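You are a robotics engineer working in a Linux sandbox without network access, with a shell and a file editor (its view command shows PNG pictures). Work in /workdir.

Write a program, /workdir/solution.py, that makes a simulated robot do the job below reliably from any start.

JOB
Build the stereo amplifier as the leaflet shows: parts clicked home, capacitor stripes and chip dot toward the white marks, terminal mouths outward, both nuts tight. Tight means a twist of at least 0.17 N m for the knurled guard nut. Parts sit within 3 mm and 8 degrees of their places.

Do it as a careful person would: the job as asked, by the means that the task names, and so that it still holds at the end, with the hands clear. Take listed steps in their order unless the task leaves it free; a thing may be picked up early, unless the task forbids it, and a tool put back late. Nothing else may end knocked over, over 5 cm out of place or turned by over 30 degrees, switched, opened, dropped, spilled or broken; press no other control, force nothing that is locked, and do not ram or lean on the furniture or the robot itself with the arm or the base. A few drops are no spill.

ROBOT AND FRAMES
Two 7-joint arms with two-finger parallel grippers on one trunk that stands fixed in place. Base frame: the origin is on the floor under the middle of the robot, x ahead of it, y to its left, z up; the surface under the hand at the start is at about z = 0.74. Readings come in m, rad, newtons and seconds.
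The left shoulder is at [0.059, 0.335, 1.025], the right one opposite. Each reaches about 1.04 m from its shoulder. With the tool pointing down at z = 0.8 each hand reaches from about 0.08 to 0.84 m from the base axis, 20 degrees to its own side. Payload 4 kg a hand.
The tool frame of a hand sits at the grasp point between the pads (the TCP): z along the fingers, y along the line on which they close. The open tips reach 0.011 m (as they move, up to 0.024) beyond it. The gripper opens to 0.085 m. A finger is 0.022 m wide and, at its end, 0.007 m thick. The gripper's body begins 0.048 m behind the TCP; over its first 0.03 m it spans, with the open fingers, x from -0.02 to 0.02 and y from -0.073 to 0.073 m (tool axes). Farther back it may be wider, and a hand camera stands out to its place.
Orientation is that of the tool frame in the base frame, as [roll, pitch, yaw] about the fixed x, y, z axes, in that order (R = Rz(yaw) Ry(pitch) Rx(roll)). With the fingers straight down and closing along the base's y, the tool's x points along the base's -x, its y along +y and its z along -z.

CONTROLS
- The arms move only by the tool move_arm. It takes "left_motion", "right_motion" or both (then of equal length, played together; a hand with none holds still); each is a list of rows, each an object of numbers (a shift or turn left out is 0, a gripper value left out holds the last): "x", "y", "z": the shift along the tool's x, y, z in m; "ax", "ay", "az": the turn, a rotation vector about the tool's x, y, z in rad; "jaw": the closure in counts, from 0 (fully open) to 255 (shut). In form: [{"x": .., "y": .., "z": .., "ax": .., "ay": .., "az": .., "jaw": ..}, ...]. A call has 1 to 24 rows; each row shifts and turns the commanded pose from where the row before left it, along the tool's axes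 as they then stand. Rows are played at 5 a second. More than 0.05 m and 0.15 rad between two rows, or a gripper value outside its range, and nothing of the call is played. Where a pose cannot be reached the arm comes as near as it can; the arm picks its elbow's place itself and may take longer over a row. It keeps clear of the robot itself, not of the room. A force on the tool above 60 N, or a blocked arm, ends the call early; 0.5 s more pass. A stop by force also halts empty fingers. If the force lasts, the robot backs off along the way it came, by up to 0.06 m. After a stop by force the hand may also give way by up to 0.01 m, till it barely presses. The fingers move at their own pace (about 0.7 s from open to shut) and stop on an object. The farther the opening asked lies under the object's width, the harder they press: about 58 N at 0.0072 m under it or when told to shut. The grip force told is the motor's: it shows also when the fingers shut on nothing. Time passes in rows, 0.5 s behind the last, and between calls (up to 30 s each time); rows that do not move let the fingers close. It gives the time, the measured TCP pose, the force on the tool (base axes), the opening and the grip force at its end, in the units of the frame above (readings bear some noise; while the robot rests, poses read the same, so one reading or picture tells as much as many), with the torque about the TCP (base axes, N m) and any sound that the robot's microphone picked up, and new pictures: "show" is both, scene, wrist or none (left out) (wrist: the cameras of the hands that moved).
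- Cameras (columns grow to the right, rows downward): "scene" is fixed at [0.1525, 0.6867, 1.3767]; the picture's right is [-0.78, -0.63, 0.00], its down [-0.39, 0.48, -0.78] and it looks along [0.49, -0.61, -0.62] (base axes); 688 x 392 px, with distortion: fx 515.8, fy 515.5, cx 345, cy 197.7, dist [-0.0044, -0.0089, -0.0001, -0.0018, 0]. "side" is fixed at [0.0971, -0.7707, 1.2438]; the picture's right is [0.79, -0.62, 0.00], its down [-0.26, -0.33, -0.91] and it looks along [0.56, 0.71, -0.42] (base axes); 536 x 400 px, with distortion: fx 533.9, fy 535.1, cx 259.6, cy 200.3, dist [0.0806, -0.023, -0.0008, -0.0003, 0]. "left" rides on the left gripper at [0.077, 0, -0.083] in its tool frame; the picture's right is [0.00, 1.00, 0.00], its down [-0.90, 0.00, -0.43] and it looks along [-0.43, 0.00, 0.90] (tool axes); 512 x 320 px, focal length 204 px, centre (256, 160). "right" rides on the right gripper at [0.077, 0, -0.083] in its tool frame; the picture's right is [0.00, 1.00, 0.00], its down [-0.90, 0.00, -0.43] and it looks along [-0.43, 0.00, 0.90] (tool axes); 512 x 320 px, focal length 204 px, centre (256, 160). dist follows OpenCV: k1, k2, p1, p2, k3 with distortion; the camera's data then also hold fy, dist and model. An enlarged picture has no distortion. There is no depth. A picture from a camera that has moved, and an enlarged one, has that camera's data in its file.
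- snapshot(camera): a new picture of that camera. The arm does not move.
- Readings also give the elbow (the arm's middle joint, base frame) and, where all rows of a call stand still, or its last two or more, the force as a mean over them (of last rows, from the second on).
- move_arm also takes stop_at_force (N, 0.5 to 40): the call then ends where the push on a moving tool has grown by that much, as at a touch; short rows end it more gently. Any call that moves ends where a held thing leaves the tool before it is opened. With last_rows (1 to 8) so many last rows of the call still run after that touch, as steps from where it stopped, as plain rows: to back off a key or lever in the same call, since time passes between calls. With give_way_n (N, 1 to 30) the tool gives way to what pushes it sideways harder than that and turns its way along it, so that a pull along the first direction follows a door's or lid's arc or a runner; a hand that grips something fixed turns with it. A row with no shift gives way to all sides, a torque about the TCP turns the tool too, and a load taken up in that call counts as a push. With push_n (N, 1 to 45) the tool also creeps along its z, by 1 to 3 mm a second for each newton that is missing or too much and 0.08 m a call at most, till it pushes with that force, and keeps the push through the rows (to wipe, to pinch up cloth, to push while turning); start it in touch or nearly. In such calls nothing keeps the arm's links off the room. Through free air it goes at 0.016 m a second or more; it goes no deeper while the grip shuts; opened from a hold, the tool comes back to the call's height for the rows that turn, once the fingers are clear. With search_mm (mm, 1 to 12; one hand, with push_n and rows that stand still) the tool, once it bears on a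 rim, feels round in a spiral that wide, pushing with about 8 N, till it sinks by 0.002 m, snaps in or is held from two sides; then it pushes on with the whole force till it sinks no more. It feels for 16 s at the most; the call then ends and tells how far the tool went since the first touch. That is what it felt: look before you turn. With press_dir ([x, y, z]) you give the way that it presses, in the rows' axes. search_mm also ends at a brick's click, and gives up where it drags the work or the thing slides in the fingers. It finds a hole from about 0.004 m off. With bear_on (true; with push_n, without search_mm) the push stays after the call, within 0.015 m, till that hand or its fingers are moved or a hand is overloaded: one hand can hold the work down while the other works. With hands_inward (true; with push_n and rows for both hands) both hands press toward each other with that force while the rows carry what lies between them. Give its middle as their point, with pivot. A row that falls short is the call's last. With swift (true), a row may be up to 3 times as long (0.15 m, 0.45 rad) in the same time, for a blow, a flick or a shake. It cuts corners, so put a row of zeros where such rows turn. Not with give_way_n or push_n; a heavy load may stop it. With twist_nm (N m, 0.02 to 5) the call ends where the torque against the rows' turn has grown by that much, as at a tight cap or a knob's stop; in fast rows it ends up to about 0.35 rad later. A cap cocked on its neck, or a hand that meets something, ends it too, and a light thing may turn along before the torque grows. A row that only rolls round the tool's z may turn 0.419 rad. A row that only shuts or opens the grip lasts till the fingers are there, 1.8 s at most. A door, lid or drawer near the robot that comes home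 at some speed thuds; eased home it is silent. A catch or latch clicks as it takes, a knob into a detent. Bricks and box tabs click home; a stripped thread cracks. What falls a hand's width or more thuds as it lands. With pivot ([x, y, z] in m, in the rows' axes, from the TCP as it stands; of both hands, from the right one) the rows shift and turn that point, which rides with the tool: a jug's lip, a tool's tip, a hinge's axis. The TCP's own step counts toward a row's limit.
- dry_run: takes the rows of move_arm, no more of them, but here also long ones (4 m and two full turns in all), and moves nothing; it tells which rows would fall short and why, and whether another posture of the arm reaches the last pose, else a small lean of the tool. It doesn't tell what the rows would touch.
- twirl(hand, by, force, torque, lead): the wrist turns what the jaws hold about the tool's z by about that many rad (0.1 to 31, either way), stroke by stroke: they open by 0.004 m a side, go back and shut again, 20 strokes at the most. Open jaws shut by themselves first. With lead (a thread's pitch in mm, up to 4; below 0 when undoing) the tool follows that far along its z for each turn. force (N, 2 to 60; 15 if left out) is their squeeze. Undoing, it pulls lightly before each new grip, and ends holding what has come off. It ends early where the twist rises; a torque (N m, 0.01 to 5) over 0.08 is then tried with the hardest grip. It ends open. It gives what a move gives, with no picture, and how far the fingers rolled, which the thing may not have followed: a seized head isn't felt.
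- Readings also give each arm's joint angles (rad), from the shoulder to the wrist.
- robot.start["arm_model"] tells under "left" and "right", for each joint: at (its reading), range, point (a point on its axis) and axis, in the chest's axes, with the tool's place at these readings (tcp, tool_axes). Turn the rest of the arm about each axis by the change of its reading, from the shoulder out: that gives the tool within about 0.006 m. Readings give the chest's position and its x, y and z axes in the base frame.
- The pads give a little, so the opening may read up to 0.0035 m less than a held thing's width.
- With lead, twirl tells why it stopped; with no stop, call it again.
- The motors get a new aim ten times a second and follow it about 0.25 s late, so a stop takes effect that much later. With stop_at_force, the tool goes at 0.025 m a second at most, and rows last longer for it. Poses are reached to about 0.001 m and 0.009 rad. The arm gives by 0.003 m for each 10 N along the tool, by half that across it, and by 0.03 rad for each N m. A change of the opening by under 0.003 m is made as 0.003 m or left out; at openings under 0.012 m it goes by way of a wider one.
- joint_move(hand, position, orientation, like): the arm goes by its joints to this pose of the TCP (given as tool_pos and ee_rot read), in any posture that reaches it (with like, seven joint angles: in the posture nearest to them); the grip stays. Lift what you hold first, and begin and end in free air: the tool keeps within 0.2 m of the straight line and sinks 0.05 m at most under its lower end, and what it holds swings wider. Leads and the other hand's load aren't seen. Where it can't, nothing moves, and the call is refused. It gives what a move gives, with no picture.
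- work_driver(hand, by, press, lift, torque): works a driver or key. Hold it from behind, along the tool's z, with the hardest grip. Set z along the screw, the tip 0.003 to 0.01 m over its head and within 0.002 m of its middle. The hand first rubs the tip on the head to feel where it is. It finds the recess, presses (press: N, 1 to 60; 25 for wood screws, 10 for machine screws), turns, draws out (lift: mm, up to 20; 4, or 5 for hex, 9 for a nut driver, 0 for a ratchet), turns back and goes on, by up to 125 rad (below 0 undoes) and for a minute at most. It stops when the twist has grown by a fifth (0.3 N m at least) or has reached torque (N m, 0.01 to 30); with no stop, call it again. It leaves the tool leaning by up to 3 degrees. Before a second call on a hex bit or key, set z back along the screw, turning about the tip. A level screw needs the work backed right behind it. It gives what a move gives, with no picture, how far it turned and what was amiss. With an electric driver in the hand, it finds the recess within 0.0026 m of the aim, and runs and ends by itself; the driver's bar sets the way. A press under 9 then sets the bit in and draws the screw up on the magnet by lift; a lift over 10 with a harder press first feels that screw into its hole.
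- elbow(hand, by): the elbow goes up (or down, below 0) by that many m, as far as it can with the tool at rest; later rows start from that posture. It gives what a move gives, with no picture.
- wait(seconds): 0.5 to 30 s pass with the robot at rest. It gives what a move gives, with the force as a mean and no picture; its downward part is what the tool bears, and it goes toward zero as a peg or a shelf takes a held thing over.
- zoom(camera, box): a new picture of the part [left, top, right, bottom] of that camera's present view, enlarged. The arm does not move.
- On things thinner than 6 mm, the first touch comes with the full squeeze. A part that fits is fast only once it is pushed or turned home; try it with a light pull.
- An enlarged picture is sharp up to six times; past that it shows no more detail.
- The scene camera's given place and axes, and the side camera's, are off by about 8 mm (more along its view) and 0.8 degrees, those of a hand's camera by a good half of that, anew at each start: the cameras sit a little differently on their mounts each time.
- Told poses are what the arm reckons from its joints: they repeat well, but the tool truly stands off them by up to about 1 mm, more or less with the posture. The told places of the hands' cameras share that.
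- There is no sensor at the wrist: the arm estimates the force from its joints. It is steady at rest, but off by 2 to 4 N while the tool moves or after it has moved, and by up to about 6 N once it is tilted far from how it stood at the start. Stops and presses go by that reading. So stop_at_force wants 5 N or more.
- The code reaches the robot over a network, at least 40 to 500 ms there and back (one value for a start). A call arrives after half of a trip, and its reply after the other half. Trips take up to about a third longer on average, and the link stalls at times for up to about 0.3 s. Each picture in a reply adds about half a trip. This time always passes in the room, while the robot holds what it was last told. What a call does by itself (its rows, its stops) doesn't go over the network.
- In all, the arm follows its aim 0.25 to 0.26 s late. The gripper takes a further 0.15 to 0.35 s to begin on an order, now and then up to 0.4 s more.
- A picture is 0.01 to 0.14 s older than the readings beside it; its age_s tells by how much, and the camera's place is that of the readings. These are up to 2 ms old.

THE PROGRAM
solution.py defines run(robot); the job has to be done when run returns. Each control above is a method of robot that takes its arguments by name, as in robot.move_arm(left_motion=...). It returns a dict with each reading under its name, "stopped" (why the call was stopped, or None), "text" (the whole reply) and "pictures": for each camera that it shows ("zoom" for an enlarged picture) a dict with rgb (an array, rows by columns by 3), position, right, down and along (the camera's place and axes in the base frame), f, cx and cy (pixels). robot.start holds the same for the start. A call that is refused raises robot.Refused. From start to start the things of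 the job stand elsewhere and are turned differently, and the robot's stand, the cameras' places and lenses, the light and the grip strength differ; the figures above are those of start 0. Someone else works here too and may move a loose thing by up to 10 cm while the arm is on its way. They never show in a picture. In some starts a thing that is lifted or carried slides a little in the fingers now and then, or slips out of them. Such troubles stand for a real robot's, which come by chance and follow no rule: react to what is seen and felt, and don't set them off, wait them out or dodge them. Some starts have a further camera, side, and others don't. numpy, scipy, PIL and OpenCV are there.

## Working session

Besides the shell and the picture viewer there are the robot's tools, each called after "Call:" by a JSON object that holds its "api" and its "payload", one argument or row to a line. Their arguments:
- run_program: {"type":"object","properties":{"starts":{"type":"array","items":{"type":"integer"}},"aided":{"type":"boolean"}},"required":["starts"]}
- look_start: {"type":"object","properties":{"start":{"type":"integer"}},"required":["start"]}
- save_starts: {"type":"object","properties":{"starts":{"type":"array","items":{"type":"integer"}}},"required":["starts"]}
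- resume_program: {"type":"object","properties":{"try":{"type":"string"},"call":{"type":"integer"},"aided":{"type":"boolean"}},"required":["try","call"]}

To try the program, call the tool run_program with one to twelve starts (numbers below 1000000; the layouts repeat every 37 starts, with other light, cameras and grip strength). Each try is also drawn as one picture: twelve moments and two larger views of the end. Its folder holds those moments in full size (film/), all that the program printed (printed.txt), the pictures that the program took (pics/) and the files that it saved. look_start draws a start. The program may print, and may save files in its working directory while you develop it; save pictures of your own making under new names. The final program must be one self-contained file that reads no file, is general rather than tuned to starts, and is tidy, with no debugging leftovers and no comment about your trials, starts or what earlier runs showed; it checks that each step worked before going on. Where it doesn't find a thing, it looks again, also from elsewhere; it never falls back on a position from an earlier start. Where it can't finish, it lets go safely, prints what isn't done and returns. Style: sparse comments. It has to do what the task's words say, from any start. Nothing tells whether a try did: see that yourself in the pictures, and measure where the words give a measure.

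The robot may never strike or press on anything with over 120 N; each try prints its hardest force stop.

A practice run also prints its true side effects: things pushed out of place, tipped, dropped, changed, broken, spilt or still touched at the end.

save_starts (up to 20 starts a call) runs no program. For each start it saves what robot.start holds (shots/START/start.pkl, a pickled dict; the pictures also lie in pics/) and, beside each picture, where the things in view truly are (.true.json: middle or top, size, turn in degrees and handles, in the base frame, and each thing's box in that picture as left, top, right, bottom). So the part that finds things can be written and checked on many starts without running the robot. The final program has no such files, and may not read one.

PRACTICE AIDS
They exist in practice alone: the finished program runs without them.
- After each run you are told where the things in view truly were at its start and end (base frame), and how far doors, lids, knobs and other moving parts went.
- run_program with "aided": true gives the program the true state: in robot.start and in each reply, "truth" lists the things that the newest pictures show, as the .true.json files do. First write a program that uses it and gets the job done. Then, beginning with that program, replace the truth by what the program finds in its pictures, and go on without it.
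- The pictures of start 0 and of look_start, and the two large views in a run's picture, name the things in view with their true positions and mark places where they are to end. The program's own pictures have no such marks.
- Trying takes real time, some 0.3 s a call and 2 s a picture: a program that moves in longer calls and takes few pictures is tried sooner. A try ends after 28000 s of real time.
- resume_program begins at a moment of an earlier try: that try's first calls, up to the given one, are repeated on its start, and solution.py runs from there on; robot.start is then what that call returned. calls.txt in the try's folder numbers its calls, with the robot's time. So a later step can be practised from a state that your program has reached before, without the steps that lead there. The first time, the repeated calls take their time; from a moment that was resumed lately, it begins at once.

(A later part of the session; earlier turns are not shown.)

```bash
cd /workdir; cat src/c_fit.py src/d_bench.py
```

```text
# ---------------------------------------------------------------- pictures and edge fits

class View:
    """A picture of a hand camera, with the place that the camera was told to have."""

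    def __init__(self, picture, hand=None, opening=None):
        self.rgb = np.asarray(picture["rgb"])
        self.f = float(picture["f"])
        self.centre = np.array([picture["cx"], picture["cy"]]) - 0.5
        self.size = np.array(self.rgb.shape[1::-1])
        axes = np.stack([picture["right"], picture["down"], picture["along"]], 1)
        self.told = frame(Rotation.from_matrix(axes).as_matrix(), picture["position"])
        self.pose = self.told
        self.hand, self.opening = hand, opening
        self.screens = []
        self._slopes = None

    @property
    def slopes(self):
        if self._slopes is None:
            image = cv2.GaussianBlur(self.rgb.astype(np.float32), (0, 0), 0.9)
            image /= max(np.percentile(image, 75), 25.0)
            self._slopes = [cv2.Sobel(image, -1, dx, 1 - dx, scale=1 / 8) for dx in (1, 0)]
        return self._slopes

    def project(self, points):
        local = (np.asarray(points) - self.pose[:3, 3]) @ self.pose[:3, :3]
        return self.centre + self.f * local[..., :2] / np.maximum(local[..., 2:], 1e-3)

    def onto_level(self, pixels, z):
        pixels = np.asarray(pixels, float)
        rays = np.concatenate([(pixels - self.centre) / self.f, np.ones_like(pixels[..., :1])], -1) @ self.pose[:3, :3].T
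        return self.pose[:3, 3] + rays * (z - self.pose[2, 3]) / np.minimum(rays[..., 2:], -1e-3)

    def scale(self, point):
        """Pixels per metre at a point."""
        return self.f / max((point - self.pose[:3, 3]) @ self.pose[:3, 2], 1e-3)

    def shows(self, points, border=3, screens=()):
        """Which points lie in the picture with no known thing before them."""
        pixels = self.project(points)
        seen = ((pixels > border) & (pixels < self.size - 1 - border)).all(-1)
        for shape, pose in [*self.screens, *screens]:
            back = inverse(pose)
            seen[seen] = ~shape.hides(apply(back, points[seen]), apply(back, self.pose[:3, 3]), 0.3 * MM)
        return seen

    def silhouette(self, shape, pose=HERE, grow=0):
        mask = np.zeros(self.size[::-1], np.uint8)
        for corners in shape.corners:
            local = apply(inverse(self.pose) @ pose, corners)
            near = local[:, 2] < 0.02
            a, b = (local[pick].reshape(-1, 3) for pick in np.meshgrid(np.flatnonzero(near), np.flatnonzero(~near)))
            local = np.vstack([local[~near], a + (b - a) * (0.02 - a[:, 2:]) / (b[:, 2:] - a[:, 2:])])
            if len(local):
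                pixels = self.centre + self.f * local[:, :2] / local[:, 2:]
                cv2.fillConvexPoly(mask, cv2.convexHull(np.rint(np.clip(pixels, -3e4, 3e4)).astype(np.int32)), 1)
        return cv2.dilate(mask, disc(grow)) > 0


def disc(radius):
    return cv2.getStructuringElement(cv2.MORPH_ELLIPSE, (2 * int(radius) + 1,) * 2)


def sample(image, pixels):
    pixels = np.asarray(pixels, np.float32)
    return cv2.remap(image, pixels[..., 0], pixels[..., 1], cv2.INTER_LINEAR, borderMode=cv2.BORDER_REPLICATE)


class Edges:
    """The visible edge points of a shape in a view, each matched to an edge in the picture."""

    def __init__(self, view, shape, pose, reach, screens=()):
        index, outline = shape.visible_edges(apply(inverse(pose), view.pose[:3, 3]))
        seen = view.shows(apply(pose, shape.edge[index]), screens=screens)
        self.view, self.index, self.outline = view, index[seen], outline[seen]
        self.points = shape.edge[self.index]
        self.normals = self.found = np.zeros((0, 2))
        self.strength = self.scale = np.zeros(0)
        if len(self.points):
            self.match(pose, shape.tangent[self.index], reach)

    def match(self, pose, tangents, reach):
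        view = self.view
        world = apply(pose, self.points)
        pixels = view.project(world)
        along = unit(view.project(apply(pose, self.points + tangents * 1e-4)) - pixels)
        self.normals = along @ np.array([[0.0, 1.0], [-1.0, 0.0]])
        self.scale = view.f / np.maximum((world - view.pose[:3, 3]) @ view.pose[:3, 2], 1e-2)
        span = max(2.0, reach * np.median(self.scale))
        steps = np.arange(-np.ceil(span) - 1, np.ceil(span) + 2)
        at = pixels[:, None] + steps[:, None] * self.normals[:, None]
        gx, gy = (sample(image, at) for image in view.slopes)
        nx, ny = self.normals[:, 0, None, None], self.normals[:, 1, None, None]
        across = np.linalg.norm(gx * nx + gy * ny, axis=2)
        clean = np.maximum(across - np.linalg.norm(gy * nx - gx * ny, axis=2), 0)[:, 1:-1]
        before, here, after = across[:, :-2], across[:, 1:-1], across[:, 2:]
        strength = np.where((here >= before) & (here > after), clean ** 2 / (clean ** 2 + 0.018 ** 2), 0)
        best = (strength * (0.5 + clean) * np.exp(-(steps[1:-1] / span) ** 2)).argmax(1)
        pick = np.arange(len(best)), best
        bend = np.minimum(before[pick] - 2 * here[pick] + after[pick], -1e-6)
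        offset = steps[1:-1][best] + np.clip(0.5 * (before[pick] - after[pick]) / bend, -0.5, 0.5)
        self.found = pixels + offset[:, None] * self.normals
        self.strength = strength[pick]

    def misses(self, pose):
        """How far each matched edge lies from the shape's, in m at the shape."""
        pixels = self.view.project(apply(pose, self.points))
        return ((self.found - pixels) * self.normals).sum(1) / self.scale

    def rates(self, pose):
        """How the edges move in the picture with a step of the shape."""
        relative = inverse(self.view.pose) @ pose
        local = apply(relative, self.points)
        way = np.c_[self.normals, -(self.normals * local[:, :2]).sum(1) / np.maximum(local[:, 2], 1e-2)]
        own = way @ relative[:3, :3]
        return np.c_[own, np.cross(self.points, own)]

    def weights(self, misses, tolerance):
        tolerance = np.maximum(tolerance, 0.6 / self.scale)
        return self.strength / (1 + (misses / tolerance) ** 2) ** 2 / (0.2 * MM) ** 2

    def support(self, pose, tolerance=0.35 * MM):
        tolerance = np.maximum(tolerance, 1.2 / self.scale)
        return self.strength * np.exp(-0.5 * (self.misses(pose) / tolerance) ** 2)


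def stiffness(shift, tilt):
    return np.diag(1 / np.r_[np.broadcast_to(shift, 3), np.broadcast_to(tilt, 3)] ** 2)


Fit = namedtuple("Fit", "pose support information")


def fit(views, shape, pose, reaches=(2, 1.2, 0.8, 0.5), prior=None, screens=()):
    """Moves the shape till its edges lie on those of the views. prior is (pose, stiffness)."""
    damping = stiffness(2 * MM, 0.15)
    for reach in reaches:
        matches = [Edges(view, shape, pose, reach * MM, screens) for view in views]
        for tolerance in (0.8, 0.5, 0.35):
            H, g = damping.copy(), np.zeros(6)
            if prior is not None:
                H += prior[1]
                g += prior[1] @ gap(pose, prior[0])
            for edges in matches:
                J, misses = edges.rates(pose), edges.misses(pose)
                w = edges.weights(misses, reach * MM * tolerance)
                H += J.T @ (J * w[:, None])
                g += J.T @ (w * misses)
            pose = nudged(pose, np.linalg.solve(H, g))
    support = np.concatenate([edges.support(pose) for edges in matches])
    return Fit(pose, float(support.sum() / max(len(support), 20)), H)


# ---------------------------------------------------------------- what stands on the bench

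class Relief:
    """The heights of things on a grid of 1 mm, to keep the hands clear of them."""
    CORNER, SIZE = np.array([-0.48, -0.85]), np.array([900, 1750])

    def __init__(self, heights=None):
        self.heights = np.full(self.SIZE, TABLE, np.float32) if heights is None else heights.copy()
        self.grown = {}

    def cells(self, points):
        return np.clip(np.rint((points[..., :2] - self.CORNER) / MM), 0, self.SIZE - 1).astype(np.int32)

    def cover(self, points):
        outline = cv2.convexHull(self.cells(points)[:, ::-1].copy())
        x, y, width, depth = cv2.boundingRect(outline)
        mask = cv2.fillConvexPoly(np.zeros((depth, width), np.uint8), outline - [x, y], 1) > 0
        patch = self.heights[y:y + depth, x:x + width]
        patch[mask] = np.maximum(patch[mask], points[:, 2].max())
        self.grown = {}

    def add(self, shape, pose=HERE):
        for corners in shape.corners:
            self.cover(apply(pose, corners))
        return self

    def height(self, points, margin=0):
        """The highest thing within margin (mm) of each point."""
        if margin not in self.grown:
            self.grown[margin] = cv2.dilate(self.heights, disc(margin) if margin < 5 else np.ones((2 * margin + 1,) * 2))
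        cells = self.cells(points)
        return self.grown[margin][cells[..., 0], cells[..., 1]]

    def room(self, points, margin):
        return (points[..., 2] - self.height(points, margin)).min(-1)

    def admits(self, poses, opening):
        """Whether the hand may stand so, with its fingers close to things."""
        fingers, body = hand_points(round(opening / MM))
        return (self.room(apply(poses, fingers), 1) > 0.9 * MM) & (self.room(apply(poses, body), 8) > 4 * MM)

    def passes(self, poses, opening, load=np.zeros((0, 3))):
        """Whether the hand and its load keep well away from things."""
        fingers, body = hand_points(round(opening / MM))
        return self.room(apply(poses, np.vstack([fingers[::9], body, load])), 14) > 12 * MM

    def lets_see(self, point, eyes):
        rays = point + (eyes[:, None] - point) * np.linspace(0.05, 1, 40)[:, None]
        return self.room(rays, 3) > -1 * MM


def bare_bench(leaflet):
    relief = Relief().add(MAT_SHAPE).add(FIXTURES).add(BOARD)
    for x in np.arange(0, 180, 0.7):
        z = min(x / 150, 1) * 258 + 5
        relief.cover(apply(leaflet, np.array([[x - 2, -215, z], [x - 2, 215, z]]) * MM))
    relief.cover(np.array([[x, y, 1.0] for x in (WALL, 1) for y in (-1, 1)]))
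    return relief


class Thing:
    """Something loose on the bench. kind and pose are None till it is recognised."""

    def __init__(self, spot, outline=None, view=None, doubt=0.0):
        self.spot, self.outline, self.glimpse, self.doubt = spot, outline, view, doubt
        self.kind = self.pose = None
        self.examined = False

    def add_to(self, relief):
        if self.kind:
            relief.add(self.kind.shape, self.pose)
        else:
            relief.cover(np.c_[self.outline, np.full(len(self.outline), MAT + 0.044)])
```

```bash
cd /workdir; cat src/e_arm.py src/f_survey.py
```

```text
# ---------------------------------------------------------------- the arms

class Trouble(Exception):
    """A step didn't work out; the caller looks again and tries anew."""


class OutOfReach(Trouble):
    pass


def lean_and_yaw(R):
    lean = turn_onto(-EZ, R[:, 2])
    flat = lean.T @ R @ DOWN
    return turn_vector(lean), np.arctan2(flat[1, 0], flat[0, 0])


def wrapped(a):
    return (a + np.pi) % (2 * np.pi) - np.pi


def between(A, B, share, yaw_change):
    (lean0, yaw0), (lean1, _) = lean_and_yaw(A[:3, :3]), lean_and_yaw(B[:3, :3])
    R = turn(lean0 + (lean1 - lean0) * share) @ spin(yaw0 + yaw_change * share) @ DOWN
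    return frame(R, A[:3, 3] + (B[:3, 3] - A[:3, 3]) * share)


def line(A, B, yaw_change=None, pace=1.0):
    """Poses from A to B, near enough to each other to be played as rows."""
    (lean0, yaw0), (lean1, yaw1) = lean_and_yaw(A[:3, :3]), lean_and_yaw(B[:3, :3])
    change = wrapped(yaw1 - yaw0) if yaw_change is None else yaw_change
    turning = abs(change) + np.linalg.norm(lean1 - lean0)
    count = int(max(np.linalg.norm(B[:3, 3] - A[:3, 3]) / 0.04, turning / 0.14) / pace) + 1
    return [between(A, B, share, change) for share in np.arange(1, count + 1) / count]


class Arm:
    """One arm, with its poses in the frame on which both arms agree."""
    UPPER, FORE, WRIST, SWIVEL = 0.421, 0.314, 0.3095, 0.45

    def __init__(self, robot, hand):
        self.robot, self.hand = robot, hand
        self.side = 1 if hand == "left" else -1
        start = robot.start
        self.shoulder = np.array(start["chest position"]) + np.array(start["arm_model"][hand]["point"][1])
        self.agreed, self.mount = np.eye(4), np.eye(4)
        self.note(start)
        self.aim = self.tool
        self.camera = inverse(self.tool) @ View(start["pictures"][hand]).told
        lens = start["pictures"][hand]
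        self.f, self.centre = lens["f"], np.array([lens["cx"], lens["cy"]])
        self.size = np.array(lens["rgb"].shape[1::-1])
        self.asked = WIDE

    def note(self, reply):
        hand = self.hand
        self.reply = reply
        told = frame(Rotation.from_euler("xyz", reply[hand + "_ee_rot"]).as_matrix(), reply[hand + "_tool_pos"])
        self.tool = self.agreed @ told
        self.opening = reply[hand + "_gripper_width"]
        self.joints = np.array(reply[hand + "_joint angles"])
        self.elbow = np.array(reply[hand + "_elbow"])
        self.force = np.array(reply.get(hand + "_mean force", reply[hand + "_force"]))
        return reply

    def agree(self, correction):
        self.agreed, self.shoulder = correction @ self.agreed, apply(correction, self.shoulder)
        self.tool, self.aim = correction @ self.tool, correction @ self.aim

    def elbow_circle(self, wrist):
        span = wrist - self.shoulder
        distance = np.linalg.norm(span, axis=-1)
        u = span / distance[..., None]
        up = unit(EZ - u * u[..., 2:])
        cos = np.clip((self.UPPER ** 2 + distance ** 2 - self.FORE ** 2) / (2 * self.UPPER * distance), -1, 1)
        return distance, u * cos[..., None], up, self.side * np.cross(up, u), np.sqrt(1 - cos ** 2)[..., None]

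    def swivel(self):
        _, _, up, out, _ = self.elbow_circle(self.tool[:3, 3] - self.WRIST * self.tool[:3, 2])
        upper = apply(self.agreed, self.elbow) - self.shoulder
        return np.arctan2(upper @ out, upper @ up)

    def posture(self, T, swivel=SWIVEL):
        """Stretch, wrist bend, wrist roll and forearm heading for tool poses, from a plain model of the arm."""
        y, z = T[..., :3, 1], T[..., :3, 2]
        wrist = T[..., :3, 3] - self.WRIST * z
        distance, forward, up, out, sin = self.elbow_circle(wrist)
        fore = unit(wrist - self.shoulder - self.UPPER * (forward + sin * (np.cos(swivel) * up + np.sin(swivel) * out)))
        hinge = unit(np.cross(fore, z))
        roll = wrapped(np.pi + self.side * np.arctan2((np.cross(hinge, y) * z).sum(-1), (hinge * y).sum(-1)))
        return distance, np.arccos(np.clip((fore * z).sum(-1), -1, 1)), roll

    def strain(self, T):
        """0 for a pose that is easy to take, 1 and more for one that is likely out of reach."""
        distance, bend, roll = self.posture(T)
        wrist = T[..., :3, 3] - self.WRIST * T[..., :3, 2]
        return np.max([0 * distance, (distance - 0.67) / 0.058, (0.40 - distance) / 0.08, (bend - 1.7) / 0.27,
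                       (0.5 - bend) / 0.25, (np.abs(roll) - 2.5) / 0.42, (0.2 - wrist[..., 0] + self.shoulder[0]) / 0.08,
                       np.minimum(wrist[..., 2] - SHELF + 0.02, wrist[..., 0] + 0.08) / 0.02], 0)

    def rows(self, poses, start=None):
        rows, before = [], self.aim if start is None else start
        for pose in poses:
            rows.append(dict(zip(("x", "y", "z", "ax", "ay", "az"), map(float, gap(before, pose)))))
            before = pose
        return rows

    def reaches(self, poses):
        """Whether the arm can follow the poses from where it is."""
        poses = poses[::-1][::len(poses) // 24 + 1][::-1]
        try:
            return "fall short" not in self.robot.dry_run(**{self.hand + "_motion": self.rows(poses)})["text"]
        except self.robot.Refused:
            return False

    def play(self, poses, opening=None, **options):
        """Follows the poses; gives the last reply, early if a call was stopped."""
        for first in range(0, len(poses), 24):
            part = poses[first:first + 24]
            rows = self.rows(part)
            if opening is not None and first == 0:
                self.asked = float(np.clip(opening, SHUT, WIDE))
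                rows[0]["jaw"] = int(round(np.interp(self.asked, [0, 0.0088, 0.0285, 0.0525, 0.085], [255, 230, 170, 100, 0])))
            reply = self.note(self.robot.move_arm(**{self.hand + "_motion": rows}, **options))
            self.aim = part[-1]
            if reply["stopped"] or "out of reach" in reply["text"]:
                self.aim = self.tool
                break
        return reply

    def follow(self, poses, opening=None):
        reply = self.play(poses, opening)
        if reply["stopped"] or np.linalg.norm(self.tool[:3, 3] - poses[-1][:3, 3]) > 0.01:
            self.aim = self.tool
            raise Trouble(f"the {self.hand} hand didn't get where it should: {reply['stopped']}")

    def routes(self, goal, relief, opening, load):
        """Ways to the goal: up, across at a level that clears everything, and down."""
        start = self.aim
        change = wrapped(lean_and_yaw(goal[:3, :3])[1] - lean_and_yaw(start[:3, :3])[1])
        winding = self.side * (self.joints[6] - self.posture(goal)[2])
        changes = sorted((change, change - np.copysign(2 * np.pi, change)), key=lambda c: abs(c - winding))
        middle = (start[:3, 3] + goal[:3, 3]) / 2
        easy = self.shoulder + [0.45, -0.1 * self.side, 0]
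        for change, pull in itertools.product(changes, (0, 0.5, 1)):
            for rise in (0, 0.015, 0.03, 0.05, 0.075, 0.1, 0.14, 0.18):
                level = max(start[2, 3], goal[2, 3]) + rise
                first, last = (shifted(T, EZ * (level - T[2, 3])) for T in (start, goal))
                half = between(first, last, 0.5, change)
                half[:2, 3] += pull * (easy - middle)[:2]
                half[:3, :3] = turn(-pull * lean_and_yaw(half[:3, :3])[0]) @ half[:3, :3]
                across = np.array([first, *line(first, half, change / 2, 0.35), *line(half, last, change / 2, 0.35)])
                if relief.passes(across, opening, load).all():
                    up = line(start, first) + [first] if level > start[2, 3] else []
                    down = [last] + line(last, goal) if level > goal[2, 3] else []
                    yield up + line(first, half, change / 2) + line(half, last, change / 2) + down
                    break

    def travel(self, goal, relief, load=np.zeros((0, 3)), opening=None):
        """Goes to the goal through free air."""
        for attempt in range(2):
            self.tuck_elbow(0.9 if attempt == 0 else self.SWIVEL)
            for route in self.routes(goal, relief, max(self.opening, opening or 0), load):
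                if self.reaches(route):
                    return self.follow(route, opening)
        raise OutOfReach(f"the {self.hand} hand finds no way")

    def tuck_elbow(self, limit):
        swivel = self.swivel()
        if swivel > limit:
            _, _, up, _, sin = self.elbow_circle(self.tool[:3, 3] - self.WRIST * self.tool[:3, 2])
            by = self.UPPER * sin[0] * up[2] * (np.cos(self.SWIVEL) - np.cos(swivel))
            if by > 0.01:
                self.note(self.robot.elbow(hand=self.hand, by=float(by)))

    def settle(self, goal, tolerance=0.25 * MM):
        """Goes to a pose nearby and takes up what the joints' friction leaves over."""
        self.follow(line(self.aim, goal) + [goal])
        for _ in range(3):
            miss = gap(self.tool, goal)
            if np.linalg.norm(miss[:3]) + 0.04 * np.linalg.norm(miss[3:]) < tolerance:
                break
            self.follow([nudged(self.aim, 0.8 * miss)] * 2)

    def grip(self, opening):
        return self.play([self.aim], opening)

    def rest(self, seconds=0.5):
        return self.note(self.robot.wait(seconds=seconds))

    def photo(self, point=None, width=None):
        """An enlarged picture, about `width` wide at the point; the whole picture without one."""
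        if point is None:
            picture = self.robot.snapshot(camera=self.hand)["pictures"][self.hand]
        else:
            local = apply(inverse(self.tool @ self.camera @ self.mount), point)
            wide = int(np.clip(self.f * width / local[2], 88, self.size[0])) // 8 * 8
            box = np.array([wide, wide * self.size[1] // self.size[0]])
            corner = np.clip(self.centre + self.f * local[:2] / local[2] - box / 2, 0, self.size - box).astype(int)
            picture = self.robot.zoom(camera=self.hand, box=[*map(int, corner), *map(int, corner + box)])["pictures"]["zoom"]
        view = View(picture, self.hand, self.opening)
        view.told = self.agreed @ view.told
        return self.placed(view)

    def placed(self, view):
        view.pose = view.told @ self.mount
        view.tool = view.told @ inverse(self.camera)
        view.screens = [(hand_screen(view.opening), view.tool)]
        return view


# ---------------------------------------------------------------- finding the board and the loose things

def blue_patch(view, level):
    """The pose and the sides' lengths of the largest blue patch in the view."""
    r, g, b = np.moveaxis(cv2.GaussianBlur(view.rgb, (0, 0), 1) + 4.0, 2, 0)
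    mask = ((b > 1.35 * r) & (b > 1.17 * g)).astype(np.uint8)
    mask = cv2.morphologyEx(mask, cv2.MORPH_OPEN, disc(1))
    outlines = cv2.findContours(mask, cv2.RETR_EXTERNAL, cv2.CHAIN_APPROX_NONE)[0]
    if not outlines:
        return None, np.zeros(2)
    mask = cv2.drawContours(0 * mask, [max(outlines, key=cv2.contourArea)], 0, 1, -1)
    pixels = np.argwhere(cv2.morphologyEx(mask, cv2.MORPH_OPEN, disc(np.sqrt(mask.sum()) / 25)))[:, ::-1]
    if len(pixels) < 10:
        return None, np.zeros(2)
    (x, y), sides, degrees = cv2.minAreaRect(view.onto_level(pixels, level)[:, :2].astype(np.float32))
    degrees += 90 * (sides[0] > sides[1])
    return frame(spin(((degrees + 90) % 180 - 90) * DEG), [x, y, level]), np.sort(sides)


def fit_board(view, guess):
    fits = []
    for shift in ((0, 0, 0), (3, 0, 0), (-3, 0, 0), (0, 3, 0), (0, -3, 0), (0, 0, 5), (0, 0, -5)):
        start = shifted(guess, np.array(shift) * MM)
        rough = fit([view], BOARD_RIM, start, (6, 4, 2.5), (start, stiffness(5 * MM, 0.01)))
        fits.append(fit([view], BOARD, rough.pose, (2.5, 1.5, 1, 0.6)))
        if fits[-1].support > 0.7:
            break
    return max(fits, key=lambda f: f.support)


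def fit_fingers(view, camera):
    """Where the camera sees its own hand."""
    pads, view.screens = pad_shape(view.opening), []
    starts = [view.tool @ frame(p=camera[:3, :3] @ shift * MM)
              for shift in itertools.product((-8, -4, 0, 4, 8), (-8, -4, 0, 4, 8), (-10, 0, 10))]
    best = max((fit([view], pads, T, (3, 2, 1), (T, stiffness(1, 0.002))) for T in starts), key=lambda f: f.support)
    return fit([view], pads, best.pose, (1, 0.6, 0.5), (best.pose, stiffness(1, 0.004)))


def solve_mount(sightings, finger_view, fingers, mount):
    """The camera's true place on its hand, and the board's pose, that explain all sightings."""
    def misses(x):
        X, board = nudged(mount, x[:6]), nudged(sightings[0][1].pose, x[6:])
        rows = [gap(board, view.told @ X @ inverse(view.pose) @ seen.pose) / np.repeat([0.5 * MM, 0.002], 3)
                for view, seen in sightings]
        hand = finger_view.told @ X @ inverse(finger_view.pose) @ fingers.pose
        rows.append(gap(finger_view.tool, hand) / np.repeat([0.15 * MM, 0.01], 3))
        return np.concatenate(rows + [board[:2, 2] / 0.002])

    solved = least_squares(misses, np.zeros(12), x_scale=1e-3, loss="soft_l1")
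    return nudged(mount, solved.x[:6]), nudged(sightings[0][1].pose, solved.x[6:]), solved.fun


def fit_leaflet(views):
    starts = [frame(p=[x, y, TABLE + 0.002]) for x in (0.198, 0.21) for y in np.arange(0.001, 0.1, 0.015)]
    fits = [fit(views, LEAFLET, T, (10, 6, 4, 3), (T, stiffness([0.01, 0.01, 1e-4], [1e-4, 0.001, 0.01]))) for T in starts]
    return max(fits, key=lambda f: f.support)


Patch = namedtuple("Patch", "pixels width length cut tint")


def odd_patches(view, known):
    """What in the view is neither bare table, bare mat nor known."""
    scale = view.scale(view.onto_level(view.size / 2, TABLE)) * MM
    pixels = np.stack(np.meshgrid(*map(np.arange, view.size)), -1)
    ground = view.onto_level(pixels, MAT)
    searched = (ground[..., 0] < WALL - 0.03) & (ground[..., 0] > -0.34) & (np.abs(ground[..., 1] - 0.04) < 0.72)
    for shape, pose in [*known, *view.screens]:
        searched &= ~view.silhouette(shape, pose, 4.5 * scale)
    beyond = (np.abs(ground - MAT_SHAPE.middle) - MAT_SHAPE.high + MAT_SHAPE.middle)[..., :2]
    inner, outer = beyond.max(2) < -0.007, ~view.silhouette(MAT_SHAPE, HERE, 5.5 * scale)
    image = cv2.GaussianBlur(view.rgb.astype(np.float32), (0, 0), 0.8 * scale) + 3
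    light = image.mean(2)
    tint = np.log(image / light[..., None])
    sharp = light - cv2.GaussianBlur(light, (0, 0), 1.8 * scale)
    slopes = np.stack([cv2.Sobel(sharp, -1, dx, 1 - dx, scale=scale / 8) for dx in (1, 0)], -1)
    along_rim = unit(view.project(ground + np.eye(3)[beyond.argmin(2)] * MM) - pixels)
    slope = np.linalg.norm(slopes, axis=2)
    slope = np.where(inner | outer, slope, np.abs((slopes * along_rim).sum(2)) - 0.25 * cv2.dilate(slope, disc(3)))
    stain = np.zeros_like(light)
    for region in (searched & inner, searched & outer):
        if region.any():
            stain[region] = np.linalg.norm(tint[region] - np.median(tint[region], 0), axis=1)
    odd = searched & ((stain > 0.12 + 5 / light) | (slope > 0.006 * light + 3 * np.median(slope)))
    odd = cv2.morphologyEx(odd.astype(np.uint8), cv2.MORPH_CLOSE, disc(5 * scale))
    border = cv2.erode(searched.astype(np.uint8), disc(2), borderValue=0) == 0
    patches = []
    for outline in cv2.findContours(odd, cv2.RETR_EXTERNAL, cv2.CHAIN_APPROX_NONE)[0]:
        width, length = np.sort(cv2.minAreaRect(outline)[1]) / scale
        if width > 9:
            mask = cv2.drawContours(0 * odd, [cv2.convexHull(outline) if length < 80 else outline], 0, 1, -1) > 0
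            patches.append(Patch(pixels[mask], width, length, border[mask].any(), np.median(stain[mask])))
    return patches
```

```bash
cd /workdir; cat src/h_workshop.py dev/dv.py dev/mont.py dev/t_log.py dev/t_data.py dev/common.py dev/build.py
```

```text
# ---------------------------------------------------------------- looking about

LEANS = [np.eye(3)] + [turn(heading(a * DEG) * lean * DEG) for lean in (14, 28, 42) for a in range(0, 360, 45)]
ATTITUDES = np.array([lean @ spin(yaw * DEG) @ DOWN for lean in LEANS for yaw in range(0, 360, 15)])


class Workshop:
    """Both arms and what they know of the bench, in the board's frame."""

    def __init__(self, robot):
        self.robot = robot
        self.arms = [Arm(robot, hand) for hand in HANDS]
        self.active = None
        self.leaflet = frame(p=[0.2, 0.046, TABLE])
        self.bench = bare_bench(self.leaflet)
        self.things = []
        self.clutter = np.zeros(Relief.SIZE, np.uint8)
        self.surveyed = False

    def relief(self, without=(), wary=True):
        relief = Relief(np.maximum(self.bench.heights, 0.09) if wary and not self.surveyed else self.bench.heights)
        for thing in self.things:
            if thing not in without:
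                thing.add_to(relief)
        return relief

    def park(self, arm):
        spot = arm.shoulder + [0.27, arm.side * 0.22, -0.02]
        arm.travel(frame(spin(arm.side * 1.2) @ DOWN, spot), self.relief())

    def take_turn(self, arm):
        """One arm works at a time; the other waits aside."""
        if self.active is not arm:
            self.park(self.arms[arm is self.arms[0]])
            self.active = arm

    def look(self, point, distance, width, dislike, arms=None, sights=(0, 17, 34)):
        """A picture of the point. dislike rates directions from the point to the camera."""
        relief, options = self.relief(), []
        screens = self.relief([t for t in self.things if not t.kind or np.linalg.norm(t.spot - point) < 0.025], wary=False)
        for sight, arm in itertools.product(sights, arms or self.arms):
            back = ATTITUDES @ heading(0, np.pi - sight * DEG)
            poses = frame(ATTITUDES, point + back * distance - ATTITUDES @ CAMERA[:3, 3])
            strain = arm.strain(poses)
            hidden = ~screens.lets_see(point, point + back * distance)
            cost = (dislike(back) + 6 * np.maximum(strain - 0.25, 0) + 1.5 * np.arccos(-ATTITUDES[:, 2, 2].clip(-1, 1))
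                    + 0.25 * np.abs(arm.posture(poses)[2] - arm.joints[6]) + 1.5 * (arm is not self.active) + 12 * hidden)
            options += [(cost[k], arm, poses[k]) for k in np.flatnonzero(strain < 0.9)]
        failures = 0
        for _, arm, pose in sorted(options, key=lambda option: option[0]):
            if relief.passes(pose, WIDE):
                self.take_turn(arm)
                try:
                    arm.travel(pose, relief, opening=WIDE)
                except OutOfReach:
                    failures += 1
                    if failures < 6:
                        continue
                    raise
                arm.rest()
                return arm.photo(point, width)
        raise OutOfReach("no place to look from")

    def find_board(self):
        """Sets both arms' frames roughly on the board."""
        level = 0.74 - TABLE
        for attempt in range(4):
            views = [arm.photo() for arm in self.arms]
            patches = [blue_patch(view, level) for view in views]
            found = [pose for pose, sides in patches if np.abs(sides / MM - BOARD_SIZE).max() < 30]
            if found:
                for arm in self.arms:
                    arm.agree(frame(p=-np.mean(found, 0)[:3, 3]))
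                return views
            for arm in self.arms:
                spot = [0.42 + 0.05 * attempt, arm.side * (0.16 + 0.06 * attempt), 1.05]
                arm.follow(line(arm.aim, frame(DOWN, spot)))
        raise Trouble("the board isn't to be seen")

    def calibrate(self, arm):
        """Finds how the camera sits on the hand, and sets the arm's frame on the board."""
        self.take_turn(arm)
        arm.grip(0.04)
        arm.rest()
        finger_view = arm.photo(apply(arm.tool, [0, 0, 0.003]), 0.095)
        fingers = fit_fingers(finger_view, arm.camera)
        arm.mount = inverse(finger_view.told) @ finger_view.tool @ inverse(fingers.pose) @ finger_view.pose
        sightings = []
        for yaw, x, y in ((0, 0, 35), (0, 0, -35), (90, 0, 0), (180, 0, 0), (45, 0, 0), (135, 0, 0), (20, -20, 0)):
            around = heading(np.pi + arm.side * yaw * DEG, 17 * DEG)
            spot = np.array([x, y, 0]) * MM
            view = self.look(spot, 0.27, 0.42 if 40 < yaw < 140 else 0.36, lambda back: -150 * back @ around, [arm], (17,))
            guess = sightings[-1][1].pose if sightings else blue_patch(view, 0)[0]
            seen = None if guess is None else fit_board(view, guess)
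            log('cal', arm.hand, yaw, seen and seen.support); keep(view, f'cal_{arm.hand}_{len(sightings)}')
            if seen and seen.support > 0.6:
                sightings.append((view, seen))
            if len(sightings) == 4:
                arm.mount, board, misses = solve_mount(sightings, finger_view, fingers, arm.mount)
                log('mount', fingers.support, gap(HERE, arm.mount) / np.repeat([MM, DEG], 3), 'board', gap(HERE, board) / np.repeat([MM, DEG], 3), misses.round(1))
                keep(finger_view, f'fin_{arm.hand}')
                return arm.agree(inverse(board))
        raise Trouble(f"the {arm.hand} camera couldn't be set on the board")

    def get_bearings(self):
        views = self.find_board()
        for arm, view in zip(self.arms, views):
            self.calibrate(arm)
            view.told = arm.agreed @ view.told
            arm.placed(view)
        seen = fit_leaflet(views)
        log('leaflet', seen.support, gap(HERE, seen.pose) / np.repeat([MM, DEG], 3)); pickle.dump((seen.pose, [a.agreed for a in self.arms]), open('frames.pkl', 'wb'))
        if seen.support > 0.5:
            self.leaflet = seen.pose
            self.bench = bare_bench(self.leaflet)

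    def known(self):
        parts = [(t.kind.shape, t.pose) for t in self.things if t.kind]
        shadows = [(shape, shifted(pose, EZ * -0.017)) for shape, pose in parts if shape.radius > 0.1]
        return [(FIXTURES, HERE), (BOARD, HERE), (LEAFLET, self.leaflet), *parts, *shadows]

    def survey(self, slant=EZ):
        """Looks over the bench from above and notes all that lies about."""
        x, y = np.meshgrid(np.arange(-0.3, 0.35, 0.01), np.arange(-0.52, 0.6, 0.01), indexing="ij")
        cells = np.stack([x, y, 0 * x + MAT + 0.006], -1)
        unseen = np.abs((x - 0.01) / 0.33) ** 2.5 + np.abs((y - 0.03) / 0.53) ** 2.5 < 1
        unseen &= self.relief(wary=False).height(cells, 8) < MAT + MM
        for side in (y < 0, y >= 0)[::1 if self.active is self.arms[1] else -1]:
            while True:
                gain = cv2.GaussianBlur((unseen & side).astype(np.float32), (0, 0), 6, borderType=cv2.BORDER_CONSTANT)
                nearby = np.linalg.norm(cells - self.active.tool[:3, 3], axis=2)
                i, j = np.unravel_index((gain * (unseen & side) / (0.6 + nearby)).argmax(), gain.shape)
                if gain[i, j] < 0.02 or not unseen[i, j]:
                    break
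                unseen[max(i - 2, 0):i + 3, max(j - 2, 0):j + 3] = False
                try:
                    view = self.look(cells[i, j], 0.3, 0.44, lambda back: -25 * back @ slant, sights=(14,))
                except OutOfReach:
                    continue
                log('sv', cells[i, j], float(gain[i, j]), keep(view, 'sv'))
                self.note_patches(view)
                unseen[unseen] = ~view.shows(cells[unseen], 14, self.known())
        self.surveyed = True

    def note_patches(self, view):
        for patch in odd_patches(view, self.known()):
            points = view.onto_level(patch.pixels, MAT + 0.004)
            spot = points.mean(0)
            if patch.width > 65 and patch.tint > 0.3 or patch.cut and abs(spot[1] - 0.04) > 0.485 and patch.length > 60:
                self.note_clutter(points)
            elif patch.length < 120:
                outline = cv2.convexHull(points[:, :2].astype(np.float32))[:, 0]
                thing = Thing(spot, outline, view, patch.cut + 2 * (patch.width < 19) + angle(view.pose[:3, 3] - spot, EZ))
                twins = [t for t in self.things if not t.kind and np.linalg.norm((t.spot - spot)[:2]) < 0.02]
                if all(thing.doubt < twin.doubt for twin in twins):
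                    self.things = [t for t in self.things if t not in twins] + [thing]

    def look_closely(self, point, earlier, width=0.115):
        """A slanting close view, from another side than the earlier ones."""
        sides = [unit((view.pose[:3, 3] - point)[:2]) for view in earlier]

        def dislike(back):
            alike = sum(3 * np.maximum(unit(back[:, :2]) @ side + 0.4, 0) ** 2 for side in sides)
            return ((np.arccos(back[:, 2]) - 36 * DEG) / (11 * DEG)) ** 2 + alike

        return self.look(point, 0.2, width, dislike)

    def note_clutter(self, points):
        """Large things such as cloths are taken for steep heaps."""
        cells = self.bench.cells(points)
        self.clutter[cells[:, 0], cells[:, 1]] = 1
        self.clutter = cv2.morphologyEx(self.clutter, cv2.MORPH_CLOSE, np.ones((9, 9)))
        depth = cv2.distanceTransform(self.clutter, cv2.DIST_L2, 3) * MM
        heap = np.where(depth > 0, TABLE + np.minimum(0.03 + 2 * depth, 0.115), TABLE)
        self.bench = Relief(np.maximum(self.bench.heights, heap).astype(np.float32))
from S import *
import pickle,glob
def load(run,n): return pickle.load(open(f'/workdir/runs/{run}/{n}.pkl','rb'))
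def draw(view,items,scale=2,crop=None,gamma=1):
    im=cv2.resize((255*(view.rgb[...,::-1]/255.)**gamma).astype(np.uint8),None,fx=scale,fy=scale,interpolation=cv2.INTER_CUBIC)
    for k,(shape,pose) in enumerate(items):
        e=Edges(view,shape,pose,0.6*MM)
        if not len(e.points): continue
        for p,s in zip(view.project(apply(pose,e.points)),e.support(pose)):
            cv2.circle(im,tuple(int(x) for x in np.round(((p+.5)*scale-.5)*8)),6,(0,255,0) if s>.4 else (0,0,255),-1,cv2.LINE_AA,3)
    if crop is not None:
        c=((view.project(crop[0])+.5)*scale).astype(int); r=int(crop[1]*view.scale(crop[0])*scale)
        im=cv2.getRectSubPix(im,(2*r,2*r),tuple(map(float,c)))
    return im
def fit_params(make,p0,groups,free,iters=(1.5,1.0,0.7,0.5,0.4,0.4),sig=2.0):
    """groups: list of [views,pose]; joint GN on params and poses"""
    p={k:v+(0.0137*(1+i%3) if k in free else 0) for i,(k,v) in enumerate(p0.items())}
    for reach in iters:
        sh=make(p); alt={}
        for k in free:
            for d in (1e-3,-1e-3):
                a=make({**p,k:p[k]+d})
                if len(a.edge)==len(sh.edge): alt[k]=(a.edge-sh.edge)/d; break
        for k in free: alt.setdefault(k,0*sh.edge)
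        n=len(free); A=np.eye(n)/sig**2; b=np.zeros(n); keep=[]
        for G in groups:
            G[1]=fit(G[0],sh,G[1],(reach,),prior=G[2] if len(G)>2 else None).pose
            H=np.zeros((6+n,6+n)); g=np.zeros(6+n); H[:6,:6]+=stiffness(2*MM,.15)
            if len(G)>2: H[:6,:6]+=G[2][1]
            for v in G[0]:
                e=Edges(v,sh,G[1],reach*MM)
                if not len(e.points): continue
                J=e.rates(G[1]); J=np.c_[J,np.stack([(J[:,:3]*alt[k][e.index]).sum(1) for k in free],1)]
                w=e.weights(e.misses(G[1]),reach*MM*.5); H+=J.T@(J*w[:,None]); g+=J.T@(w*e.misses(G[1]))
            K=np.linalg.solve(H[:6,:6],np.c_[H[:6,6:],g[:6]])
            A+=H[6:,6:]-H[6:,:6]@K[:,:-1]; b+=g[6:]-H[6:,:6]@K[:,-1]; keep.append(K)
        d=np.linalg.solve(A,b)
        for k,x in zip(free,d): p[k]+=x
        for G,K in zip(groups,keep): G[1]=nudged(G[1],K[:,-1]-K[:,:-1]@d)
    sd=np.sqrt(np.diag(np.linalg.inv(A)))
    print(' '.join(f'{k}={p[k]:.2f}'+(f'(±{s:.2f})' if s>.05 else '') for k,s in zip(free,sd)))
    return p
def lview(path):
    v=View.__new__(View); v.__dict__.update(pickle.load(open(path,'rb')))
    v.screens=[(hand_screen(v.opening),v.tool)]; v._slopes=None
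    return v
def mosaic(views,x0,x1,y0,y1,z=0.742,s=1400):
    j,i=np.meshgrid(np.arange(int((y1-y0)*s)),np.arange(int((x1-x0)*s)))
    X=np.stack([x1-(i+.5)/s,y1-(j+.5)/s,0*i+z],-1); out=np.zeros(X.shape,np.uint8); best=np.full(i.shape,9.)
    for v in views:
        p=v.project(X); ok=((p>0)&(p<v.size-1)).all(-1); d=np.linalg.norm(X[...,:2]-v.pose[:2,3],axis=-1); ok&=d<best
        out[ok]=sample(v.rgb,p)[ok]; best[ok]=d[ok]
    return out[...,::-1]
import cv2,numpy as np,glob,sys,os
def mont(F,out,cols=4,w=480,gamma=0.75,rot=False,names=None):
    ims=[]
    for k,f in enumerate(F):
        i=cv2.imread(f) if isinstance(f,str) else f
        if rot: i=cv2.rotate(i,cv2.ROTATE_180)
        i=(255*(i/255.)**gamma).astype(np.uint8)
        h=int(w*i.shape[0]/i.shape[1]) if not ims else ims[0].shape[0]
        i=cv2.resize(i,(w,h),interpolation=cv2.INTER_AREA if w<i.shape[1] else cv2.INTER_CUBIC)
        n=os.path.basename(f)[:-4] if isinstance(f,str) else (names[k] if names else '')
        cv2.putText(i,n,(3,13),0,0.45,(0,255,255),1); ims.append(i)
    while len(ims)%cols: ims.append(ims[0]*0)
    cv2.imwrite(out,np.vstack([np.hstack(ims[i:i+cols]) for i in range(0,len(ims),cols)]))
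if __name__=='__main__':
    mont(sys.argv[3:],'/tmp/a.png',int(sys.argv[1]),int(sys.argv[2]))


import pickle, time, collections
np.set_printoptions(precision=2, suppress=True, linewidth=220)
_n = collections.Counter(); _t0 = time.time()
def log(*a):
    with open('log.txt', 'a') as f: print(f'[{time.time()-_t0:.0f}]', *(f'{x:.3f}' if isinstance(x, float) else x for x in a), file=f)
def keep(v, n):
    _n[n] += 1; n = f'{n}_{_n[n]:03d}'
    d = {**v.__dict__, '_slopes': None, 'screens': []}
    d = {k: x for k, x in d.items() if not k.startswith('_')}
    pickle.dump(d, open(n + '.pkl', 'wb')); return n

def run(robot):
    w = Workshop(robot)
    w.get_bearings()
    plate = Thing(np.array([.135, .046, -.008])); plate.kind = namedtuple('K', 'shape')(SHAPES['guard plate']); plate.pose = frame(p=plate.spot); w.things.append(plate)
    w.survey()
    todo = [t for t in w.things if not t.kind]; out = []
    while todo:
        t = min(todo, key=lambda t: np.linalg.norm(t.spot - w.active.tool[:3, 3])); todo.remove(t); vs = []
        try:
            for k in range(3): vs.append(w.look_closely(t.spot, vs))
        except Trouble as e: log('trouble', t.spot, e)
        out.append((t.spot, [keep(v, 'close') for v in vs])); log('thing', t.spot * 1e3, [v.hand for v in vs], [round(float(a.swivel()), 2) for a in w.arms])
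    pickle.dump(out, open('things.pkl', 'wb'))
import json, glob, pickle, numpy as np, cv2
def truth(s):
    T={}
    for f in glob.glob(f'/workdir/shots/{s}/pics/*.true.json'):
        for t in json.load(open(f))['things']:
            T[(t['name'],tuple(t['centre']))]=t
    return [T[k] for k in sorted(T)]
def start(s): return pickle.load(open(f'/workdir/shots/{s}/start.pkl','rb'))
import glob,sys
src=''.join(open(f).read() for f in sorted(glob.glob('/workdir/src/[a-y]_*.py')))
open('/workdir/dev/S.py','w').write(src)
if len(sys.argv)>1:
    open('/workdir/solution.py','w').write(src+''.join(open(f).read() for f in sys.argv[1:] if f!='final'))
```

```bash
cd /workdir; cat dev/mock.py; ls runs | head -50; ls runs/011_start2 | head -30; ls runs/011_start2 | wc -l
```

```text
"""Offline kinematic stand-in, only for catching logic errors."""
import sys, importlib.util, os
from common import *
from scipy.spatial.transform import Rotation as Ro
spec=importlib.util.spec_from_file_location('sol','/workdir/solution.py'); S=importlib.util.module_from_spec(spec); sys.modules['sol']=S; spec.loader.exec_module(S)
globals().update({k:v for k,v in vars(S).items() if not k.startswith('__') and k not in('start','truth','run')})
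COL={'blue':(70,140,200),'lettered blue':(120,165,205),'red':(205,55,50),'black':(45,45,47),'grey':(120,122,122),'lettered grey':(100,102,102),'white':(225,220,205),'pale':(170,170,160),
 'green':(80,175,95),'silver':(160,160,160),'gold':(200,150,50),'orange':(215,105,40),'hole':(30,30,30),'mat':(135,170,140),'pcb':(20,70,160),'table':(160,155,145),'pad':(150,150,150)}
NAME={'sleeve':'sleeve','sink':'heat sink','plate':'guard plate','chip':'chip','relay':'relay','fuse':'fuse','capacitor':'capacitor','choke':'choke','block':'terminal','knob':'tone knob','nut':'nut'}
class Mock:
    class Refused(Exception): pass
    def __init__(self,s):
        self.rng=np.random.default_rng(s); st=start(s); self.st=st; self.calls=0; self.pics=0; self.t=0
        T=truth(s); c=[t for t in T if 'chassis' in t['name']][0]['centre']; self.B=frame(p=[c[0],c[1]-.046,.768])
        self.parts=[]; self.leaf=frame(p=[.204,.046+self.rng.uniform(-.03,.03),TABLE+.002]); bench=bare_bench(self.leaf)
        for t in T:
            n=NAME.get(t['name'].split()[-1])
            if not n: continue
            if 'volume' in t['name']: n='volume knob'
            tilt=t['tilt']*DEG; R=turn(EY*tilt) if n=='fuse' else turn(-EX*tilt)
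            if n=='capacitor': R=R@spin(self.rng.integers(2)*np.pi)
            R=spin((t['yaw']+90)*DEG)@R
            p=np.array(t['centre'])-self.B[:3,3]-R@SHAPES[n].middle
            if any(q[0]==n and np.linalg.norm(q[1][:3,3]-p)<.005 for q in self.parts): continue
            self.parts.append([n,frame(R,p)])
        for n,k in (('nut',2),('tone knob',2),('volume knob',1),('sleeve',2),('terminal',2),('choke',2),('capacitor',2),('relay',1),('chip',1),('fuse',1),('heat sink',1)):
            while sum(q[0]==n for q in self.parts)<k:
                p=np.array([self.rng.uniform(-.2,.25),self.rng.uniform(-.4,-.15),0]); z=bench.height(p,16)
                if z<-.019 and abs(z-bench.height(p+[.016,.016,0]))+abs(z-bench.height(p-[.016,.016,0]))<1e-4 and all(np.linalg.norm(q[1][:2,3]-p[:2])>.05 for q in self.parts):
                    p[2]=z; self.parts.append([n,frame(p=p)])
        self.T={h:frame(Ro.from_euler('xyz',st[h+'_ee_rot']).as_matrix(),st[h+'_tool_pos']) for h in HANDS}
        self.w={h:.0853 for h in HANDS}; self.held={h:None for h in HANDS}
        self.start=dict(st); self.model={h:Arm(self,h) for h in HANDS}
        self.X={h:nudged(HERE,np.r_[self.rng.normal(0,2e-3,3),self.rng.normal(0,.004,3)]) for h in HANDS}
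    def reply(self,stopped=None,text=''):
        r={'stopped':stopped,'text':text,'pictures':{},'time_s':self.t}; self.calls+=1
        for h in HANDS:
            a=self.model[h]; T=self.T[h]; d,b,roll=a.posture(T)
            _,f,up,out,sn=a.elbow_circle(T[:3,3]-a.WRIST*T[:3,2])
            r.update({h+'_tool_pos':T[:3,3].tolist(),h+'_ee_rot':Ro.from_matrix(T[:3,:3]).as_euler('xyz').tolist(),h+'_gripper_width':self.w[h],h+'_force':[0,0,0],h+'_ft_torque':[0,0,0],h+'_grasp_force':0,
              h+'_joint angles':[0,0,0,0,0,b,roll],h+'_elbow':a.shoulder+a.UPPER*(f+sn*(np.cos(.45)*up+np.sin(.45)*out))})
        return r
    def step(self,T,row): return nudged(T,np.array([row.get(k,0) for k in('x','y','z','ax','ay','az')],float))
    def ok(self,h,A,B):
        a=self.model[h]; d,b,r=a.posture(B); return .33<d<.733 and b<2.08 and abs(r)<3.05 and (abs(r-a.posture(A)[2])<2.5)
    def dry_run(self,**kw):
        for h in HANDS:
            T=self.T[h]
            for row in kw.get(h+'_motion',[]):
                N=self.step(T,row)
                if not self.ok(h,T,N): return {'text':'would fall short'}
                T=N
        return {'text':'every row is in reach'}
    def move_arm(self,**kw):
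        for h in HANDS:
            rows=kw.get(h+'_motion',[]); assert len(rows)<=24
            for row in rows:
                v=np.array([row.get(k,0) for k in('x','y','z','ax','ay','az')])
                assert np.linalg.norm(v[:3])<=.05 and np.linalg.norm(v[3:])<=.15,row
                N=self.step(self.T[h],row); self.t+=.2
                if not self.ok(h,self.T[h],N): return self.reply(None,'out of reach')
                stop=self.advance(h,N,kw)
                if stop: return self.reply(stop,stop)
                if 'jaw' in row: self.jaw(h,np.interp(row['jaw'],[0,100,170,200,230,255],[.0853,.0525,.0285,.0184,.0088,0]))
            if rows and 'push_n' in kw: return self.push(h,kw)
        self.t+=.5
        return self.reply()
    def advance(self,h,N,kw): self.T[h]=N
    def jaw(self,h,w): self.w[h]=w
    def wait(self,seconds): self.t+=seconds; return self.reply()
    def elbow(self,hand,by): return self.reply()
    def snapshot(self,camera): return {'pictures':{camera:self.render(camera,[0,0,512,320])}}
    def zoom(self,camera,box): return {'pictures':{'zoom':self.render(camera,box)}}
    def render(self,h,box):
        self.pics+=1; a=self.model[h]; told=self.T[h]@a.camera; k=512/(box[2]-box[0]); C=inverse(told@self.X[h])
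        f=a.f*k; c=(a.centre-box[:2])*k; im=np.full((640,1024,3),COL['table'],np.uint8)
        def poly(P,col):
            P=np.vstack([q for p,n in zip(P,np.roll(P,-1,0)) for q in ([p] if p[2]>.02 else [])+([p+(n-p)*(.02-p[2])/(n[2]-p[2])] if (p[2]>.02)!=(n[2]>.02) else [])] or [np.zeros((0,3))])
            if len(P)>2: cv2.fillConvexPoly(im,np.rint(np.clip((c+f*P[:,:2]/P[:,2:])*2-.5,-2e4,2e4)*16).astype(np.int32),tuple(map(float,col)),cv2.LINE_8,4)
        def faces(shape,T,ren={}):
            M=C@T; out=[]
            for P,n,paint in shape.faces:
                Q=apply(M,P)
                if (M[:3,:3]@n)@Q[0]<0: out.append([np.linalg.norm(Q.mean(0)),Q,np.array(COL[ren.get(paint,paint)])*(.62+.38*(T[:3,:3]@n)@unit(np.array([.3,.2,1]))),P,n,[]])
            for o,ax,lv,n,paint in shape.marks:
                for F in out:
                    if F[4]@n>.99 and abs(F[3][0][ax]-lv)<1e-3: F[5].append((apply(M,np.insert(o,ax,lv,axis=1)),np.array(COL[paint])*F[2].sum()/np.sum(COL[ren.get(shape.faces[0][2],shape.faces[0][2])]).clip(1)))
            return out
        def paint(L):
            for F in L:
                poly(F[1],F[2])
                for Q,col in F[5]: poly(Q,col)
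        paint(faces(MAT_SHAPE,self.B)); paint(faces(LEAFLET,self.B@self.leaf)); fx=faces(FIXTURES,self.B); bd=faces(BOARD,self.B,{'blue':'pcb'})
        big=lambda F:np.ptp(F[3],axis=0).max()>.14
        paint([F for F in fx if big(F)]); paint([F for F in bd if big(F)])
        L=[F for F in fx+bd if not big(F)]
        for part in self.parts: L+=faces(SHAPES[part[0]],self.pose_of(part))
        paint(sorted(L,key=lambda F:-F[0]))
        hs=hand_screen(self.w[h]); hs.faces=hs.faces[:12]; paint(sorted(faces(hs,self.T[h]),key=lambda F:-F[0]))
        for o,ax,lv,n,_ in pad_shape(self.w[h]).marks: poly(apply(C@self.T[h],np.insert(o,ax,lv,axis=1)),COL['pad'])
        im=cv2.GaussianBlur(cv2.resize(im,(512,320),interpolation=cv2.INTER_AREA),(0,0),.7)
        im=np.clip(im+self.rng.normal(0,1.5,im.shape),0,255).astype(np.uint8)
        return dict(rgb=im,position=told[:3,3],right=told[:3,0],down=told[:3,1],along=told[:3,2],f=f,cx=c[0],cy=c[1])
    def pose_of(self,part):
        for h in HANDS:
            if self.held[h] and self.held[h][0] is part: return self.T[h]@self.held[h][1]
        return self.B@part[1]
if __name__=='__main__':
    import time
    os.makedirs('/tmp/mock',exist_ok=True); os.chdir('/tmp/mock')
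    for s in map(int,sys.argv[1:]):
        os.system('rm -f /tmp/mock/*'); m=Mock(s); t=time.time(); S.run(m); print(s,'calls',m.calls,'pics',m.pics,'robot s',round(m.t),'cpu',round(time.time()-t))
003_start0
004_start0
005_start10
005_start8
006_start10
007_start3
007_start36
008_start22
008_start3
008_start36
009_start22
010_start10
010_start22
010_start5
011_start10
011_start14
011_start2
011_start21
011_start25
011_start26
011_start27
011_start34
011_start4
011_start5
011_start6
011_start9
cal_left_0_001.pkl
cal_left_1_001.pkl
cal_left_2_001.pkl
cal_left_3_001.pkl
cal_right_0_001.pkl
cal_right_1_001.pkl
cal_right_2_001.pkl
cal_right_3_001.pkl
calls.txt
close_001.pkl
close_002.pkl
close_003.pkl
close_004.pkl
close_005.pkl
close_006.pkl
close_007.pkl
close_008.pkl
close_009.pkl
close_010.pkl
close_011.pkl
close_012.pkl
close_013.pkl
close_014.pkl
close_015.pkl
close_016.pkl
close_017.pkl
close_018.pkl
close_019.pkl
close_020.pkl
close_021.pkl
116
```

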